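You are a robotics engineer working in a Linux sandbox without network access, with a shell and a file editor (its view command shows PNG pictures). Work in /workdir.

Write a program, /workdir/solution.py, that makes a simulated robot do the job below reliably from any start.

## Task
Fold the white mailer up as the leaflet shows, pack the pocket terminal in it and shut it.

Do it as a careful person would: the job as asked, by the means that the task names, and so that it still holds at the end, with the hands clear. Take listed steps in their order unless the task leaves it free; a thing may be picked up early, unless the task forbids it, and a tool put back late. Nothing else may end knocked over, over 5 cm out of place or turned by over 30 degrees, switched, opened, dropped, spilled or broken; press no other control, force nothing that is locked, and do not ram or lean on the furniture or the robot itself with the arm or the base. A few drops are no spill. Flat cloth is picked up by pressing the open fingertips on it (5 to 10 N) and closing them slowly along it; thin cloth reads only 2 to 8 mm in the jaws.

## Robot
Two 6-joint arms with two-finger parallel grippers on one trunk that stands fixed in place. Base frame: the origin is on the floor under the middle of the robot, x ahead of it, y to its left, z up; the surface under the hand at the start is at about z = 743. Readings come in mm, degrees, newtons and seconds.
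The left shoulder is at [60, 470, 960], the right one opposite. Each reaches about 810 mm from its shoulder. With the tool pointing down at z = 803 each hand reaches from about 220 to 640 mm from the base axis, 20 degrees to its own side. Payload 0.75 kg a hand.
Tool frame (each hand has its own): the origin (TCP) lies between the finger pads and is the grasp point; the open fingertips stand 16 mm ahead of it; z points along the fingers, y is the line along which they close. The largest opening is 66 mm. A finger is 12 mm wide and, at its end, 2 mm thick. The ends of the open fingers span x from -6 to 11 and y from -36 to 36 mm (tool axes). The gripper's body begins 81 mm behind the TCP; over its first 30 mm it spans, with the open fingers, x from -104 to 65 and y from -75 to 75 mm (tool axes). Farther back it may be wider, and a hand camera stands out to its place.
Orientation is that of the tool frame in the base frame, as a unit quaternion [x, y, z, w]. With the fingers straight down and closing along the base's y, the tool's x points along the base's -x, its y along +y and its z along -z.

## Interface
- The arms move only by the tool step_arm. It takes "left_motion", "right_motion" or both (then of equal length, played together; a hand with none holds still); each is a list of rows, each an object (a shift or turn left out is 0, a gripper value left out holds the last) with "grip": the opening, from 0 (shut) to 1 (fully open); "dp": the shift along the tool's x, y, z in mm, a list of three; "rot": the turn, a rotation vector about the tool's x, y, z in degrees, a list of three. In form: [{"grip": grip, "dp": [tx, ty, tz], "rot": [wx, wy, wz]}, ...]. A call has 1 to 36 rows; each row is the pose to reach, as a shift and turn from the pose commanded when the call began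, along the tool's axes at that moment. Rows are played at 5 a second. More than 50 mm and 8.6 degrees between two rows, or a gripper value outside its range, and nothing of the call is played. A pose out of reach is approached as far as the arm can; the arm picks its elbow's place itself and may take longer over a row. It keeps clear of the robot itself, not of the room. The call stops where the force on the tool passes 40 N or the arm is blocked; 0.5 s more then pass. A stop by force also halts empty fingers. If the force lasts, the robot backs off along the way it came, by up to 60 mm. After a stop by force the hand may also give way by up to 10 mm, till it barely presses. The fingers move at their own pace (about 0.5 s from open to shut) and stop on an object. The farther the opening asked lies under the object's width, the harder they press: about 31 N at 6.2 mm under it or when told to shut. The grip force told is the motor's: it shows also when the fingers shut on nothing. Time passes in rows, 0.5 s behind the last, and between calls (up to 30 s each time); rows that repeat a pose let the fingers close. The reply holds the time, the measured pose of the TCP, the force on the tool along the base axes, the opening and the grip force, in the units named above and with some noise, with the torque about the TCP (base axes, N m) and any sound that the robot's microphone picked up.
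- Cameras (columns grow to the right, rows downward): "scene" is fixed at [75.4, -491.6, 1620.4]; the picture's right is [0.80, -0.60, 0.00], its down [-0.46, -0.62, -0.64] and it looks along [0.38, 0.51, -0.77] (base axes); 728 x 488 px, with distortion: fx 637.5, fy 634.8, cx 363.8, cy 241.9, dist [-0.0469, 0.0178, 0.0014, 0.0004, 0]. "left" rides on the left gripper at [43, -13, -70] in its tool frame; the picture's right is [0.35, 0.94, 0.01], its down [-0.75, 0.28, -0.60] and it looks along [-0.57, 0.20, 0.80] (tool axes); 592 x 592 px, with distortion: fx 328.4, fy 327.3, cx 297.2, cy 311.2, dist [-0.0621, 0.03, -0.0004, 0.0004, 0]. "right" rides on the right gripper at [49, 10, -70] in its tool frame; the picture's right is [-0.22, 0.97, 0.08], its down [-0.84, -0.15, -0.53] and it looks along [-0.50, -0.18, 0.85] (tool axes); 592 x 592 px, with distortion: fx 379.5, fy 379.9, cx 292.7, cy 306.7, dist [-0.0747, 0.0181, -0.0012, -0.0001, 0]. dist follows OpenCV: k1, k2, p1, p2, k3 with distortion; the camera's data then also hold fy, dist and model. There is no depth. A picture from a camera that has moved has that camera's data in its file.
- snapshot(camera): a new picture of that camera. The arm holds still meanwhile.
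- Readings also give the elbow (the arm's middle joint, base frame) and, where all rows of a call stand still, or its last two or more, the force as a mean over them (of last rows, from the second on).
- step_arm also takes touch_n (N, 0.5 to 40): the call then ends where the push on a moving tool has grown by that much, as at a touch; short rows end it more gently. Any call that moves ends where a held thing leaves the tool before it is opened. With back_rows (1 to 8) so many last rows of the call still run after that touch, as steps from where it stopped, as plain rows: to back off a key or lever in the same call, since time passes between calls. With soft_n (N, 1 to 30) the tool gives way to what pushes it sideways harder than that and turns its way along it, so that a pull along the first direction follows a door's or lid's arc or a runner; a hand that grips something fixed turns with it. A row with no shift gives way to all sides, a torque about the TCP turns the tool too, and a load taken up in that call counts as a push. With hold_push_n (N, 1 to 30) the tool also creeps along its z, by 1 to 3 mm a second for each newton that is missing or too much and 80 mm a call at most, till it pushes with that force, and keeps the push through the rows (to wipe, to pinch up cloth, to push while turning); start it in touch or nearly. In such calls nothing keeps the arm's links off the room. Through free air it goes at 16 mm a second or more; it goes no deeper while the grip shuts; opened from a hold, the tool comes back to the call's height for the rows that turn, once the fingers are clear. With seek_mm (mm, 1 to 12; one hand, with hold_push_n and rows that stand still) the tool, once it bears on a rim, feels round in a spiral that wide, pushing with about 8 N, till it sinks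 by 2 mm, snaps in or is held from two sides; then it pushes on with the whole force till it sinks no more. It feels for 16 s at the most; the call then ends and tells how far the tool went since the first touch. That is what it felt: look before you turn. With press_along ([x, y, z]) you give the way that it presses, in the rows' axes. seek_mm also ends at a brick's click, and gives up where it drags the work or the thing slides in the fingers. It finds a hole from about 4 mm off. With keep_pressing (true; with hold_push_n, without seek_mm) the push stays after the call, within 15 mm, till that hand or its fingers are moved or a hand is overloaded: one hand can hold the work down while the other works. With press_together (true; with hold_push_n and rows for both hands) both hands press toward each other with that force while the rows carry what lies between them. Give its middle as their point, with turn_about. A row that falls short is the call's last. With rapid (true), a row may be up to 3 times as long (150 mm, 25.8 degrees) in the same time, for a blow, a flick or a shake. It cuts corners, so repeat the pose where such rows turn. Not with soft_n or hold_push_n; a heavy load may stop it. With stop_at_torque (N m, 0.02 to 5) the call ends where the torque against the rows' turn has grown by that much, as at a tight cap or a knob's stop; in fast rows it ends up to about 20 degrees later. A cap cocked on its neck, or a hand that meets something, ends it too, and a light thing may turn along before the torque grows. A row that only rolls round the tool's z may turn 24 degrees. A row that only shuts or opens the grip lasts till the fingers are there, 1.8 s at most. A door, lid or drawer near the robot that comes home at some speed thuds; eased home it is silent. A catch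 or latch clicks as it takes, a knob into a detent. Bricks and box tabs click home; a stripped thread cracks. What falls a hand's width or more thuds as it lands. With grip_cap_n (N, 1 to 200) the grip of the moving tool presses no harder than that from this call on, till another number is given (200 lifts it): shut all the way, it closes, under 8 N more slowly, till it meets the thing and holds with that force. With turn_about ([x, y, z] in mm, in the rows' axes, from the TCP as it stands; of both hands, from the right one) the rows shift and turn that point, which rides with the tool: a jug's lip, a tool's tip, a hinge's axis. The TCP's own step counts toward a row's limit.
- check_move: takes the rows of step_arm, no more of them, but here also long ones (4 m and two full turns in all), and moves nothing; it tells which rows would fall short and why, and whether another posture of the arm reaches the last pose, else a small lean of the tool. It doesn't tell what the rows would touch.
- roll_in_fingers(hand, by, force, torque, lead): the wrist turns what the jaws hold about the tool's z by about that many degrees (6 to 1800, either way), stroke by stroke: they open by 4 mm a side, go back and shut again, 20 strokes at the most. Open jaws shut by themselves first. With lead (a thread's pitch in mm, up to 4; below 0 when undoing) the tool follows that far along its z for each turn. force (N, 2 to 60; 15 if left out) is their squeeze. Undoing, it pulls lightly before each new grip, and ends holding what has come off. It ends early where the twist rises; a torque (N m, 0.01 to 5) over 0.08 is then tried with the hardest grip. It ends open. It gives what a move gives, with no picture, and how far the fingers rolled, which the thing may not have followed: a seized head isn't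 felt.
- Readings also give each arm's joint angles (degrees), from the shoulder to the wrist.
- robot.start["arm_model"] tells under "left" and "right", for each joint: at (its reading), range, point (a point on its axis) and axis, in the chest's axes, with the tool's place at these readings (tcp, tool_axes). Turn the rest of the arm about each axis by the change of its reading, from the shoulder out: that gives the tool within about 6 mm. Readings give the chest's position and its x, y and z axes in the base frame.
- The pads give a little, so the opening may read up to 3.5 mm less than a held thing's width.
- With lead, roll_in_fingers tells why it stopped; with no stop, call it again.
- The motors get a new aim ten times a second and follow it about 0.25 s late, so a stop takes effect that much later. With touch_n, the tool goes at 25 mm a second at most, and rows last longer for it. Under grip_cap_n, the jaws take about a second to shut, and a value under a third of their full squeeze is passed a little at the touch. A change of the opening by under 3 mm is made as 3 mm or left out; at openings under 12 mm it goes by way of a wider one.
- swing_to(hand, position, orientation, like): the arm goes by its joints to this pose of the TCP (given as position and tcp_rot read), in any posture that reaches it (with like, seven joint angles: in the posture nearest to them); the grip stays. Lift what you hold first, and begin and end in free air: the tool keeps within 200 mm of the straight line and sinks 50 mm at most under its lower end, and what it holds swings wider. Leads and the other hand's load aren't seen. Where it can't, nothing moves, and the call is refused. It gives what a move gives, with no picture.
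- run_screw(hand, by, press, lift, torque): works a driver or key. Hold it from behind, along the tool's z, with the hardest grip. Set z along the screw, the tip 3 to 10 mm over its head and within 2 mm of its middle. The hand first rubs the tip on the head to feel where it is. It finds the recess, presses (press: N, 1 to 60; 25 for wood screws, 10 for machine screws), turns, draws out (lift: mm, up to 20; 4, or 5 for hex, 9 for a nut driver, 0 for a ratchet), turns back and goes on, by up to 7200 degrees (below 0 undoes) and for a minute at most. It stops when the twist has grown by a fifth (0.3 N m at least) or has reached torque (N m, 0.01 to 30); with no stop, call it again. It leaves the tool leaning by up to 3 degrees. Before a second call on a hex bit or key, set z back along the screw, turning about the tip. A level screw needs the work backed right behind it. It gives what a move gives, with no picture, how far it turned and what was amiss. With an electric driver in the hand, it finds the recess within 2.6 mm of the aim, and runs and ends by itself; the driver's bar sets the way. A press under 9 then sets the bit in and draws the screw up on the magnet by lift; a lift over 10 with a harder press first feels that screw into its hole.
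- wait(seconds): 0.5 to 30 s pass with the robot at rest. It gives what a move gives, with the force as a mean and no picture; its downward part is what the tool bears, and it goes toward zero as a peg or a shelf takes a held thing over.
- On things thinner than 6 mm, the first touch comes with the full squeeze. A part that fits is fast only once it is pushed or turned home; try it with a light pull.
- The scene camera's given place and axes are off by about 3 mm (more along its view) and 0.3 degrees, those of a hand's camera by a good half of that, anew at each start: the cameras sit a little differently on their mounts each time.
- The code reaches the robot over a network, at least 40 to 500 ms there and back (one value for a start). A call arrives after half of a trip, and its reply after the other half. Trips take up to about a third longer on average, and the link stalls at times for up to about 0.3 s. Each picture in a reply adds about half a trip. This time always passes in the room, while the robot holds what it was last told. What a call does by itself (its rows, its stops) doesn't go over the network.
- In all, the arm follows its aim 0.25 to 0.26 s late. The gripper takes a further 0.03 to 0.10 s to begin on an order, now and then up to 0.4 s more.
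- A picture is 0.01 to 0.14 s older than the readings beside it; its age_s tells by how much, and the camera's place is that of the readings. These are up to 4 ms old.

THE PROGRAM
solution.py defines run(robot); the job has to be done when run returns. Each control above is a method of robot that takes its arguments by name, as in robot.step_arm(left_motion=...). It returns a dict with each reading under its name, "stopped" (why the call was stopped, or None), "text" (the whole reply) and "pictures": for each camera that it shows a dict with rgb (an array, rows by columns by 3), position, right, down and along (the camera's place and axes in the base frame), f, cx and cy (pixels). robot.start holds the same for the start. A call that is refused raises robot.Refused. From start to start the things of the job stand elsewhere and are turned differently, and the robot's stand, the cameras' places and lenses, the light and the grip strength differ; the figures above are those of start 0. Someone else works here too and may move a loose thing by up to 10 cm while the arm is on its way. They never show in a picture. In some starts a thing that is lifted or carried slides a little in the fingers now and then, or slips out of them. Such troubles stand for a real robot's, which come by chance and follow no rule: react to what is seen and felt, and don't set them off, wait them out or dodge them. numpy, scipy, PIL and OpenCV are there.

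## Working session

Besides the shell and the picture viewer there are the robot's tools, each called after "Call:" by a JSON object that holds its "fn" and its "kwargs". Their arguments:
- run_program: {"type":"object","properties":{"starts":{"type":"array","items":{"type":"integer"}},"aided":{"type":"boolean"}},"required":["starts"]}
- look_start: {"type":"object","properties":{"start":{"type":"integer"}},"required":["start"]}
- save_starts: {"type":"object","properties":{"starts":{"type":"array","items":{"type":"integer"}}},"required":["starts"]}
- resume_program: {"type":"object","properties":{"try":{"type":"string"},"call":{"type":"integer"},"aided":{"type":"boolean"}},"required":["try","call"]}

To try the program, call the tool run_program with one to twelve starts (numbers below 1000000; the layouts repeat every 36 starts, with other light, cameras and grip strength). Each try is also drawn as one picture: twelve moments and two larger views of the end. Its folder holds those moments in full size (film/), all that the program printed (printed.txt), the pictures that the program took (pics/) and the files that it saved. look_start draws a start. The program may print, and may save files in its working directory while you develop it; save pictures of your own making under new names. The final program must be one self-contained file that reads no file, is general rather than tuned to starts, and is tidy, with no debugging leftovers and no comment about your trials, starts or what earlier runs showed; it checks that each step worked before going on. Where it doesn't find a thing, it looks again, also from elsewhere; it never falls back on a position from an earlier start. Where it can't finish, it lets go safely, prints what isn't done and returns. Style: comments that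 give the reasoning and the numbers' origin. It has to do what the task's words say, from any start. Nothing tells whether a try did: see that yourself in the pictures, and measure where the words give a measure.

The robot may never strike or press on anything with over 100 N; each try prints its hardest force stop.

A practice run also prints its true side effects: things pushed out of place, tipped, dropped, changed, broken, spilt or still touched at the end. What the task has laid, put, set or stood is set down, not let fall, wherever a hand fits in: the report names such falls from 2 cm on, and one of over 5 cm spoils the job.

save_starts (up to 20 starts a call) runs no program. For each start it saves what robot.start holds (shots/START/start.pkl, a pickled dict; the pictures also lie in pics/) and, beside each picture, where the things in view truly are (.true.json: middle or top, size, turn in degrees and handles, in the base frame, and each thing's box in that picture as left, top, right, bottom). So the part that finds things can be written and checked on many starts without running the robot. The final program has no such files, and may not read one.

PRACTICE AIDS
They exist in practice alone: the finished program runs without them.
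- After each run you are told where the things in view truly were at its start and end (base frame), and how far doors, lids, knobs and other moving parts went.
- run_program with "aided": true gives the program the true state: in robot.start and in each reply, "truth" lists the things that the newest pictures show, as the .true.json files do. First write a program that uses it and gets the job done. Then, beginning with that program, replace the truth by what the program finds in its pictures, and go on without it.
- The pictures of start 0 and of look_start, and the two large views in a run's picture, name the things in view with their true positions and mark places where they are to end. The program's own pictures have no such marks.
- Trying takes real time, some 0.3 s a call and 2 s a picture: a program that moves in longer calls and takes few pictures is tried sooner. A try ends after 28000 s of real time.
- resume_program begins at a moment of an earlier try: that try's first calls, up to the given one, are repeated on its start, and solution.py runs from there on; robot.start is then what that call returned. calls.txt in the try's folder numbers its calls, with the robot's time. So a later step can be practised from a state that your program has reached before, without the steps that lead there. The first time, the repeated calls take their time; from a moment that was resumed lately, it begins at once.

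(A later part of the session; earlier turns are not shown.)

```bash
cd /workdir && wc -l src/*.py
```

```text
  394 src/a_base.py
  146 src/b_mailer.py
  296 src/c_vision.py
  136 src/d_room.py
  555 src/e_hand.py
  399 src/f_job.py
 1926 total
```

```bash
cd /workdir && cat src/a_base.py src/b_mailer.py
```

```text
"""Fold the white mailer as its leaflet shows, pack the pocket terminal and shut the lid.

Units are mm, degrees and newtons. Most places are given in the mailer's frame: the origin is on
the table under the middle of its floor, x runs to the right along it, y towards the lid, z up.
"""
import re
from collections import namedtuple
from contextlib import suppress
from functools import cached_property, partial
from itertools import chain, product
from operator import itemgetter

import cv2
import numpy as np
from scipy.ndimage import map_coordinates
from scipy.optimize import least_squares
from scipy.spatial import KDTree
from scipy.spatial.transform import Rotation

LEFT, RIGHT = -1, 1  # a hand, and the sign of the mailer's x on that hand's side
FRONT, BACK = -1, 1  # a long wall, and the sign of the mailer's y there
SIDES = (LEFT, RIGHT)


class Setback(Exception):
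    """A step went wrong in a way that a new look and a new attempt may mend."""


class Refusal(Setback):
    """The robot has refused a call, and nothing has moved."""


# ---------------------------------------------------------------------------------- geometry

def vec(*values):
    return np.array(values, float)


def unit(v):
    return np.asarray(v, float) / np.linalg.norm(v)


def cos(angle):
    return np.cos(np.radians(angle))


def sin(angle):
    return np.sin(np.radians(angle))


def atan2(y, x):
    return np.degrees(np.arctan2(y, x))


def acos(x):
    return np.degrees(np.arccos(np.clip(x, -1, 1)))


def wrap(angle):
    return (angle + 180) % 360 - 180


def rot(x=0., y=0., z=0.):
    """The rotation matrix of a rotation vector."""
    return cv2.Rodrigues(np.radians(vec(x, y, z)))[0]


def rotvec(matrix):
    return np.degrees(Rotation.from_matrix(matrix[:3, :3]).as_rotvec())


def pose(turn=np.eye(3), place=(0, 0, 0)):
    frame = np.eye(4)
    frame[:3, :3], frame[:3, 3] = turn, place
    return frame


def shift(*place):
    return pose(place=place)


def planar(x, y, yaw, z=0.):
    return pose(rot(z=yaw), (x, y, z))


def place_of(frame):
    """The x, y and yaw of a level pose; planar() is its inverse."""
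    return vec(frame[0, 3], frame[1, 3], atan2(frame[1, 0], frame[0, 0]))


def nudge(six):
    """The pose of a rotation vector and a shift; difference() is its inverse."""
    return pose(rot(*six[:3]), six[3:])


def difference(a, b):
    step = inverse(a) @ b
    return np.r_[rotvec(step), step[:3, 3]]


def inverse(frame):
    return pose(frame[:3, :3].T, -frame[:3, :3].T @ frame[:3, 3])


def apply(frame, points):
    return np.asarray(points, float) @ frame[:3, :3].T + frame[:3, 3]


def lean(angle, towards=0.):
    """The direction from fingertips to wrist of a hand that leans towards an azimuth."""
    return vec(sin(angle) * cos(towards), sin(angle) * sin(towards), cos(angle))


# -------------------------------------------------------------------------------------- arms

# A place for a hand: the pose of the point midway between its fingertips (base frame), the
# opening in mm, the force that it is to exert, and the least number of rows to get there.
Aim = namedtuple('Aim', 'pose opening force rows')

OPEN = 66.
TIP = shift(3, 0, 16)  # from the TCP to the middle of the fingertips
# The outermost points of an open hand, in the tool frame: fingertips, knuckles, the fingers'
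# rail, the camera, the mount opposite to it, and the wrist.
HULL = np.array([point for box in (((3,), (-35, 35), (16,)),
                                   ((-28, 28), (-64, 0, 64), (-46,)),
                                   ((-21, 21), (-79, 0, 79), (-71, -98)),
                                   ((65,), (-20, 20), (-68, -95)),
                                   ((-112, -75), (-23, 23), (-95, -140)),
                                   ((-32, 32), (-36, 36), (-180, -225)))
                 for point in product(*box)], float)
PLATFORM_FRONT, PLATFORM_TOP = 175., 833.  # the robot's own slab, which overhangs the table


def moved(aim, x=0., y=0., z=0., **changes):
    """The same aim without force, shifted along the base axes."""
    return aim._replace(**{'pose': shift(x, y, z) @ aim.pose, 'force': np.zeros(3), 'rows': 1,
                           **changes})


class Arm:
    """One arm's kinematics, the errors of its readings, and the give of its joints."""

    # Link lengths, as they follow from arm_model.
    ELBOW, FOREARM, HAND = vec(59.55, 0, 300), 300., 199.75
    LOWEST, HIGHEST = vec(-175, -104, 14, -175, -105, -175), vec(175, 70, 178, 175, 126, 175)
    PARKED = vec(0, -12, 108)  # waist, shoulder and elbow that hold the hand high at its own side
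    # A joint comes to rest short of its order by DEADBAND degrees, sags by SAG degrees for each
    # N m of the arm's own weight, and gives SOFTNESS degrees for each N m from outside.
    DEADBAND = vec(.3, .68, .5, .2, .2, .35)
    SAG = vec(0, .14, .14, .1, .1, 0)
    SOFTNESS = vec(.55, .19, .25, .8, .5, 1.3)
    # Likely sizes of what the readings miss: the six joints' zeros, their bending for each N m,
    # and the turn and shift of the camera on its mount.
    ERROR_SIZE = vec(1, 1, 1, 3, 3, 3, .001, .1, .1, .3, .3, .001, .2, .2, .2, 1.5, 1.5, 1.5)

    def __init__(self, side, start):
        self.name = 'left' if side == LEFT else 'right'
        self.shoulder = vec(60, -470 * side, 960)
        self.signs = vec(side, 1, 1, side, 1, side)  # the left arm's readings are mirrored
        self.error = np.zeros(18)
        self.read(start)
        self.forget_orders()

    def read(self, reply):
        def reading(key):
            return np.array(reply[f'{self.name}_{key}'], float)
        tool = pose(Rotation.from_quat(reading('tcp_rot')).as_matrix(), reading('position'))
        self.q = self.solve(tool, np.delete(reading('joint angles'), 2) * self.signs)
        self.force = reading('contact_force')
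        self.width, self.squeeze = float(reading('width')), float(reading('grasp_force'))

    def forget_orders(self, opening=OPEN):
        """At the start and after a stop, the robot takes the measured pose as the ordered one."""
        self.order, self.planned = self.tool(self.q), self.q
        self.sense = np.zeros(6)  # which way each joint last moved
        self.aim = Aim(self.tip(), opening, np.zeros(3), 1)

    def chain(self, q):
        """The TCP's pose, and a point and the direction of each joint's axis."""
        waist = rot(z=q[0])
        fore = waist @ rot(y=q[1] + q[2])
        rolled = fore @ rot(z=q[3])
        hand = rolled @ rot(y=q[4]) @ rot(z=q[5])
        elbow = self.shoulder + waist @ rot(y=q[1]) @ self.ELBOW
        wrist = elbow + fore[:, 2] * self.FOREARM
        return (pose(hand, wrist + hand[:, 2] * self.HAND),
                np.array([self.shoulder, self.shoulder, elbow, wrist, wrist, wrist]),
                np.array([waist[:, 2], waist[:, 1], waist[:, 1], fore[:, 2], rolled[:, 1],
                          hand[:, 2]]))

    def tool(self, q):
        return self.chain(q)[0]

    def solve(self, tool, near=None):
        """The joint angles for a TCP pose; of the wrist's two postures, the one nearer `near`."""
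        x, y, z = tool[:3, 3] - tool[:3, 2] * self.HAND - self.shoulder
        span, upper = np.linalg.norm([x, y, z]), np.linalg.norm(self.ELBOW)
        crank = atan2(self.ELBOW[0], self.ELBOW[2])
        waist = atan2(y, x)
        lift = (atan2(np.hypot(x, y), z) - crank
                - acos((upper ** 2 + span ** 2 - self.FOREARM ** 2) / (2 * upper * span)))
        elbow = 180 + crank - acos((upper ** 2 + self.FOREARM ** 2 - span ** 2)
                                   / (2 * upper * self.FOREARM))
        m = (rot(z=waist) @ rot(y=lift + elbow)).T @ tool[:3, :3]
        q = vec(waist, lift, elbow, atan2(m[1, 2], m[0, 2]), acos(m[2, 2]),
                atan2(m[2, 1], -m[2, 0]))
        if near is None:
            return q
        return near + min(wrap(q - near), wrap(self.flipped(q) - near), key=np.linalg.norm)

    @staticmethod
    def flipped(q):
        return wrap(q * [1, 1, 1, 1, -1, 1] + [0, 0, 0, 180, 0, 180])

    def weight(self, q):
        """The torques (N m) of the upper arm, the forearm and the hand, about 0.8 kg each."""
        tool, points, axes = self.chain(q)
        torque = np.zeros(6)
        for joints, mass, middle in ((2, .8, points[1] * .3 + points[2] * .7),
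                                     (3, .75, points[2] * .4 + points[3] * .6),
                                     (6, .8, apply(tool, (0, 0, -130)))):
            arm = middle - points[:joints]
            torque[:joints] -= (axes[:joints, 0] * arm[:, 1] - axes[:joints, 1] * arm[:, 0]) * mass
        return torque * 9.81e-3

    def true_tool(self, q, error=None):
        error = self.error if error is None else error
        return self.tool(q + error[:6] + error[6:12] * self.weight(q))

    def tip(self):
        return self.true_tool(self.q) @ TIP

    def joints(self, tip, near=None):
        """What the joints have to read for the fingertips to be truly at this pose."""
        q = self.solve(tip @ inverse(TIP), near)
        return q - self.error[:6] - self.error[6:12] * self.weight(q)

    def allows(self, q, margin=1.):
        """Whether the joints are within their ranges and the hand is clear of the platform."""
        x, _, z = self.hull(q).T
        return bool(np.all(q > self.LOWEST + margin) and np.all(q < self.HIGHEST - margin)
                    and np.maximum(x - PLATFORM_FRONT, z - PLATFORM_TOP).min() > 2 * margin)

    def hull(self, q):
        return apply(self.tool(q + self.error[:6]), HULL)

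    def levers(self, q):
        """For each joint, the torque (N m) that a newton at the fingertips makes, by base axis."""
        tool, points, axes = self.chain(q)
        return np.cross(axes, (tool @ TIP)[:3, 3] - points) / 1000

    def can_slide(self, q, way):
        """Whether fingertips slide this way on the table, or the soft arm digs them in instead."""
        levers = self.levers(q)
        stuck = np.linalg.solve(levers.T @ np.diag(self.SOFTNESS) @ levers, way)
        return np.linalg.norm(stuck[:2]) > -1.5 * stuck[2]  # their friction coefficient is about 1

    def order_for(self, aim, q):
        """The pose to order so that the soft joints end at q and exert the aim's force."""
        self.sense = np.clip(self.sense + (q - self.planned) / .12, -1, 1)
        self.planned = q
        return self.tool(q + self.DEADBAND * self.sense - self.SAG * self.weight(q)
                         + self.SOFTNESS * (self.levers(q) @ aim.force))

    def route(self, last, q, aims):
        """Straight pieces from one aim through others, in rows of at most 40 mm and 8 degrees."""
        rows = []
        for aim in aims:
            step = difference(last.pose, aim.pose)
            count = int(np.ceil(max(aim.rows, np.linalg.norm(step[:3]) / 8,
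                                    np.linalg.norm(step[3:]) / 40)))
            for share in np.arange(1, count + 1) / count:
                row = Aim(last.pose @ nudge(step * share), aim.opening,
                          last.force + (aim.force - last.force) * share, 1)
                q = self.joints(row.pose, q)
                rows.append((row, q))
            last = aim
        return rows

    def posture(self, aims, margin=3.):
        """The joint angles at the first aim from which all the others are in reach, or None."""
        upright = self.joints(aims[0].pose)
        for q in (upright, self.joints(aims[0].pose, self.flipped(upright))):
            if all(self.allows(row, margin) for _, row in self.route(aims[0], q, aims)):
                return q
        return None


class Stand:
    """What carries the scene camera: an arm without joints."""

    ERROR_SIZE = vec(.3, .3, .3, 3, 3, 5)
    name, q = 'scene', None

    def __init__(self):
        self.error = np.zeros(6)

    @staticmethod
    def true_tool(*_):
        return np.eye(4)

    tool = true_tool


class Rig:
    """The robot's controls, in terms of aims."""

    def __init__(self, robot):
        self.robot = robot
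        self.arms = {side: Arm(side, robot.start) for side in SIDES}
        self.stand = Stand()
        self.clicks = 0
        self.last_moved = None

    def call(self, control, **arguments):
        try:
            reply = getattr(self.robot, control)(**arguments)
        except self.robot.Refused as refusal:
            raise Refusal(f'{control} was refused: {refusal}')
        self.clicks += reply['text'].count('click')
        if 'left_position' in reply:
            for arm in self.arms.values():
                arm.read(reply)
        return reply

    def turn_joints(self, arm, q):
        aim = Aim(arm.true_tool(q) @ TIP, arm.aim.opening, np.zeros(3), 1)
        order = arm.order_for(aim, q)
        reply = self.call('swing_to', hand=arm.name, position=order[:3, 3].tolist(),
                          orientation=Rotation.from_matrix(order[:3, :3]).as_quat().tolist(),
                          like=np.insert(q * arm.signs, 2, 0).tolist())
        arm.order, arm.aim = order, aim
        self.heed_stop(arm, reply)

    def park(self, arm):
        if abs(arm.planned[:3] - arm.PARKED).max() > 1:
            self.turn_joints(arm, np.r_[arm.PARKED, arm.planned[3:]])

    def move(self, arm, aims):
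        """Play a hand's aims one after the other."""
        route = arm.route(arm.aim, arm.planned, aims)
        if not all(arm.allows(q) for _, q in route):
            raise Setback(f'a place is out of the {arm.name} arm\'s reach')
        rows = [(arm.order_for(aim, q), aim) for aim, q in route]
        while rows:
            rows = self.short_rows(arm.order, rows)
            reply = self.play(arm, rows[:36])
            # Card that springs off a pad of open jaws is reported as lost; that is no reason to stop.
            lost = re.search(r'row (\d+).*left the tool', reply['stopped'] or '')
            played = int(lost[1]) if lost else 36
            if lost and rows[played - 1][1].opening:
                self.renew_orders(arm)
                rows = rows[min(played, len(rows) - 1):]
            else:
                self.heed_stop(arm, reply)
                rows = rows[played:]

    @staticmethod
    def short_rows(last, rows):
        """Split the rows that pass the robot's limit of 50 mm and 8.6 degrees."""
        short = []
        for order, aim in rows:
            step = difference(last, order)
            count = 1 + int(max(np.linalg.norm(step[:3]) / 8.5, np.linalg.norm(step[3:]) / 49))
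            short += [(last @ nudge(step * (k + 1) / count), aim) for k in range(count)]
            last = order
        return short

    def play(self, arm, rows):
        steps = [(difference(arm.order, order), aim) for order, aim in rows]
        reply = self.call('step_arm', **{arm.name + '_motion': [
            {'rot': step[:3].tolist(), 'dp': step[3:].tolist(), 'grip': float(aim.opening / OPEN)}
            for step, aim in steps]})
        arm.order, arm.aim = rows[-1]
        return reply

    def renew_orders(self, stopped):
        """A stop makes both arms' measured poses the ordered ones; the other has to keep its hold."""
        for arm in self.arms.values():
            order, arm.order = arm.order, arm.tool(arm.q)
            if arm is not stopped:
                self.play(arm, self.short_rows(arm.order, [(order, arm.aim)] * 2))

    def heed_stop(self, arm, reply):
        self.last_moved = arm
        if reply['stopped']:
            self.renew_orders(arm)
        if reply['stopped'] or 'out of reach' in reply['text']:
            arm.forget_orders(arm.aim.opening)
            raise Setback(reply['stopped'] or 'a place was out of reach')

    def picture(self, arm):
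        """A new view from a hand's camera, or from the one on the stand."""
        return View(self.call('snapshot', camera=arm.name)['pictures'][arm.name], arm)


# -------------------------------------------------------------------------------- the mailer

CARD = 1.6  # the board's thickness
EDGE_SPACING = 5.  # between the points at which edges are sought in pictures

# A panel of the blank: its parent, and its convex outline, of which the first edge is the crease.
Panel = namedtuple('Panel', 'parent outline')


def cut_blank():
    """The blank's panels, parents first; the sizes are measured on pictures of it."""
    def across(*half):
        return np.array([(-half[0][0], half[0][1]), *half, *[(-x, y) for x, y in half[:0:-1]]])

    panels = {'floor': Panel(None, across((95.8, -56), (95.8, 56))),
              ('wall', FRONT): Panel('floor', across((93.4, -56), (93.4, -107.5))),
              ('wall', BACK): Panel('floor', across((93.4, 56), (93.4, 108.1))),
              'lid': Panel(('wall', BACK), across((87.6, 108.1), (87.6, 217.7))),
              'flap': Panel('lid', across((83.5, 217.7), (83.5, 243), (81.8, 251.4), (77, 258.5),
                                          (70, 263.3), (61.5, 265)))}
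    ear = [(93.4, 106.5), (93.4, 58), (142, 58), (145.4, 62), (145.4, 91), (122, 104.5)]
    for side in SIDES:
        for name, parent, outline in (
                ('outer', 'floor', [(95.8, 57), (95.8, -57), (147.8, -57), (147.8, 57)]),
                ('top', ('outer', side), [(147.8, 54), (147.8, -54), (152.6, -54), (152.6, 54)]),
                ('inner', ('top', side), [(152.6, 54), (152.6, -54), (203.5, -51), (203.5, 51)]),
                ('wing', 'lid', [(87.6, 213.4), (87.6, 110.5), (100, 113.5), (112, 124),
                                 (123, 139), (132, 156), (132, 197.3)])):
            panels[name, side] = Panel(parent, np.array(outline) * [side, 1])
        for end in (FRONT, BACK):
            panels['ear', side, end] = Panel(('wall', end), np.array(ear) * [side, end])
    return panels


PANELS = cut_blank()
NAMES = list(PANELS)


def borders(outline):
    """For each edge (a, b, c) such that a x + b y + c is the distance outside of it."""
    along = np.roll(outline, -1, 0) - outline
    normal = along[:, ::-1] * [1, -1] / np.linalg.norm(along, axis=1)[:, None]
    normal *= np.sign(normal[0] @ (outline[0] - outline.mean(0)))
    return np.c_[normal, -(normal * outline).sum(1)]


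BORDERS = [borders(panel.outline) for panel in PANELS.values()]


def outside(index, points):
    """How far points of the flat blank lie outside of one panel; below 0 is inside."""
    return (points[..., :2] @ BORDERS[index][:, :2].T + BORDERS[index][:, 2]).max(-1)


def off_blank(points):
    return np.min([outside(index, points) for index in range(len(NAMES))], axis=0)


def grid(xs, ys, z=0.):
    x, y = np.meshgrid(xs, ys)
    return np.stack([x, y, np.full(x.shape, float(z))], -1)


def sample_edges():
    """Points on all cut edges and creases: place, outward normal, panel, and if it is a crease."""
    rows = []
    for index, panel in enumerate(PANELS.values()):
        children = [k for k, other in enumerate(PANELS.values()) if other.parent == NAMES[index]]
        for edge, (a, b) in enumerate(zip(panel.outline, np.roll(panel.outline, -1, 0))):
            count = max(1, round(np.linalg.norm(b - a) / EDGE_SPACING))
            for point in a + np.outer((np.arange(count) + .5) / count, b - a):
                thumb_notch = abs(point[0]) < 11 and point[1] < -100
                tab = abs(point[0]) > 203 and abs(abs(point[1]) - 30) < 11
                if not (thumb_notch or tab or any(outside(k, point) < .1 for k in children)):
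                    rows.append([*point, CARD / 2, *BORDERS[index][edge, :2], 0, index, edge == 0])
    rows = np.array(rows)
    return rows[:, :3], rows[:, 3:6], rows[:, 6].astype(int), rows[:, 7] > 0


def sample_faces(spacing=14):
    """Points spread over the panels, and the panel of each."""
    points = grid(np.arange(-196, 197, spacing), np.arange(-100, 262, spacing), CARD).reshape(-1, 3)
    depth = np.array([outside(index, points) for index in range(len(NAMES))])
    inside = depth.min(0) < -2
    return points[inside], depth.argmin(0)[inside]


EDGE, EDGE_NORMAL, EDGE_PANEL, EDGE_IS_CREASE = sample_edges()
FACE, FACE_PANEL = sample_faces()
RIM = off_blank(EDGE + 5 * EDGE_NORMAL) > 3  # the flat blank's edges that have table beside them


class Mailer:
    """Where the mailer lies, and how far each crease is folded."""

    def __init__(self, place, table):
        self.place = vec(*place)  # x, y and yaw in the base frame
        self.table = table
        self.fold = dict.fromkeys(NAMES[1:], 0.)
        # The range that each crease can be in; those that nothing has touched yet are left out.
        self.play = {name: (-45, 115) for name in self.fold if name == 'lid' or name[0] == 'ear'}

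    def lock(self, side):
        """Note that a side's tabs have clicked; they hold its panels and the long walls square."""
        for name in (('outer', side), ('top', side), ('inner', side), ('ear', side, FRONT),
                     ('ear', side, BACK), ('wall', FRONT), ('wall', BACK)):
            self.fold[name], self.play[name] = 90., (90, 90)

    @property
    def frame(self):
        return planar(*self.place, self.table)

    def panel_frames(self, fold=None):
        """For each panel, the map from the flat blank to its folded place in the mailer's frame."""
        fold, frames = {**self.fold, **(fold or {})}, {'floor': np.eye(4)}
        for index, name in enumerate(NAMES[1:], 1):
            a, b, _ = BORDERS[index][0]
            turn, pivot = rot(-b * fold[name], a * fold[name]), vec(*PANELS[name].outline[0], CARD / 2)
            frames[name] = frames[PANELS[name].parent] @ pose(turn, pivot - turn @ pivot)
        return np.array(list(frames.values()))


def folded(frames, points, panels):
    return np.einsum('nij,nj->ni', frames[panels, :3, :3], points) + frames[panels, :3, 3]


def placed(places, points, z=0.):
    """The mailer's points in the base frame, for each of many places (x, y, yaw) at once."""
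    x, y, yaw = np.atleast_2d(places).T[..., None]
    return np.stack(np.broadcast_arrays(x + cos(yaw) * points[..., 0] - sin(yaw) * points[..., 1],
                                        y + sin(yaw) * points[..., 0] + cos(yaw) * points[..., 1],
                                        z + points[..., 2]), -1)


def unhidden(frames, points, eye):
    """Which points no panel hides from the eye; all is in the mailer's frame."""
    seen = np.ones(len(points), bool)
    for index, frame in enumerate(frames):
        back = inverse(frame)
        near, far = apply(back, eye) - [0, 0, CARD / 2], apply(back, points) - [0, 0, CARD / 2]
        behind = far[:, 2] * np.sign(near[2]) < -1
        crossing = near + (far[behind] - near) * (near[2] / (near[2] - far[behind, 2]))[:, None]
        seen[behind] &= outside(index, crossing) > 0
    return seen
```

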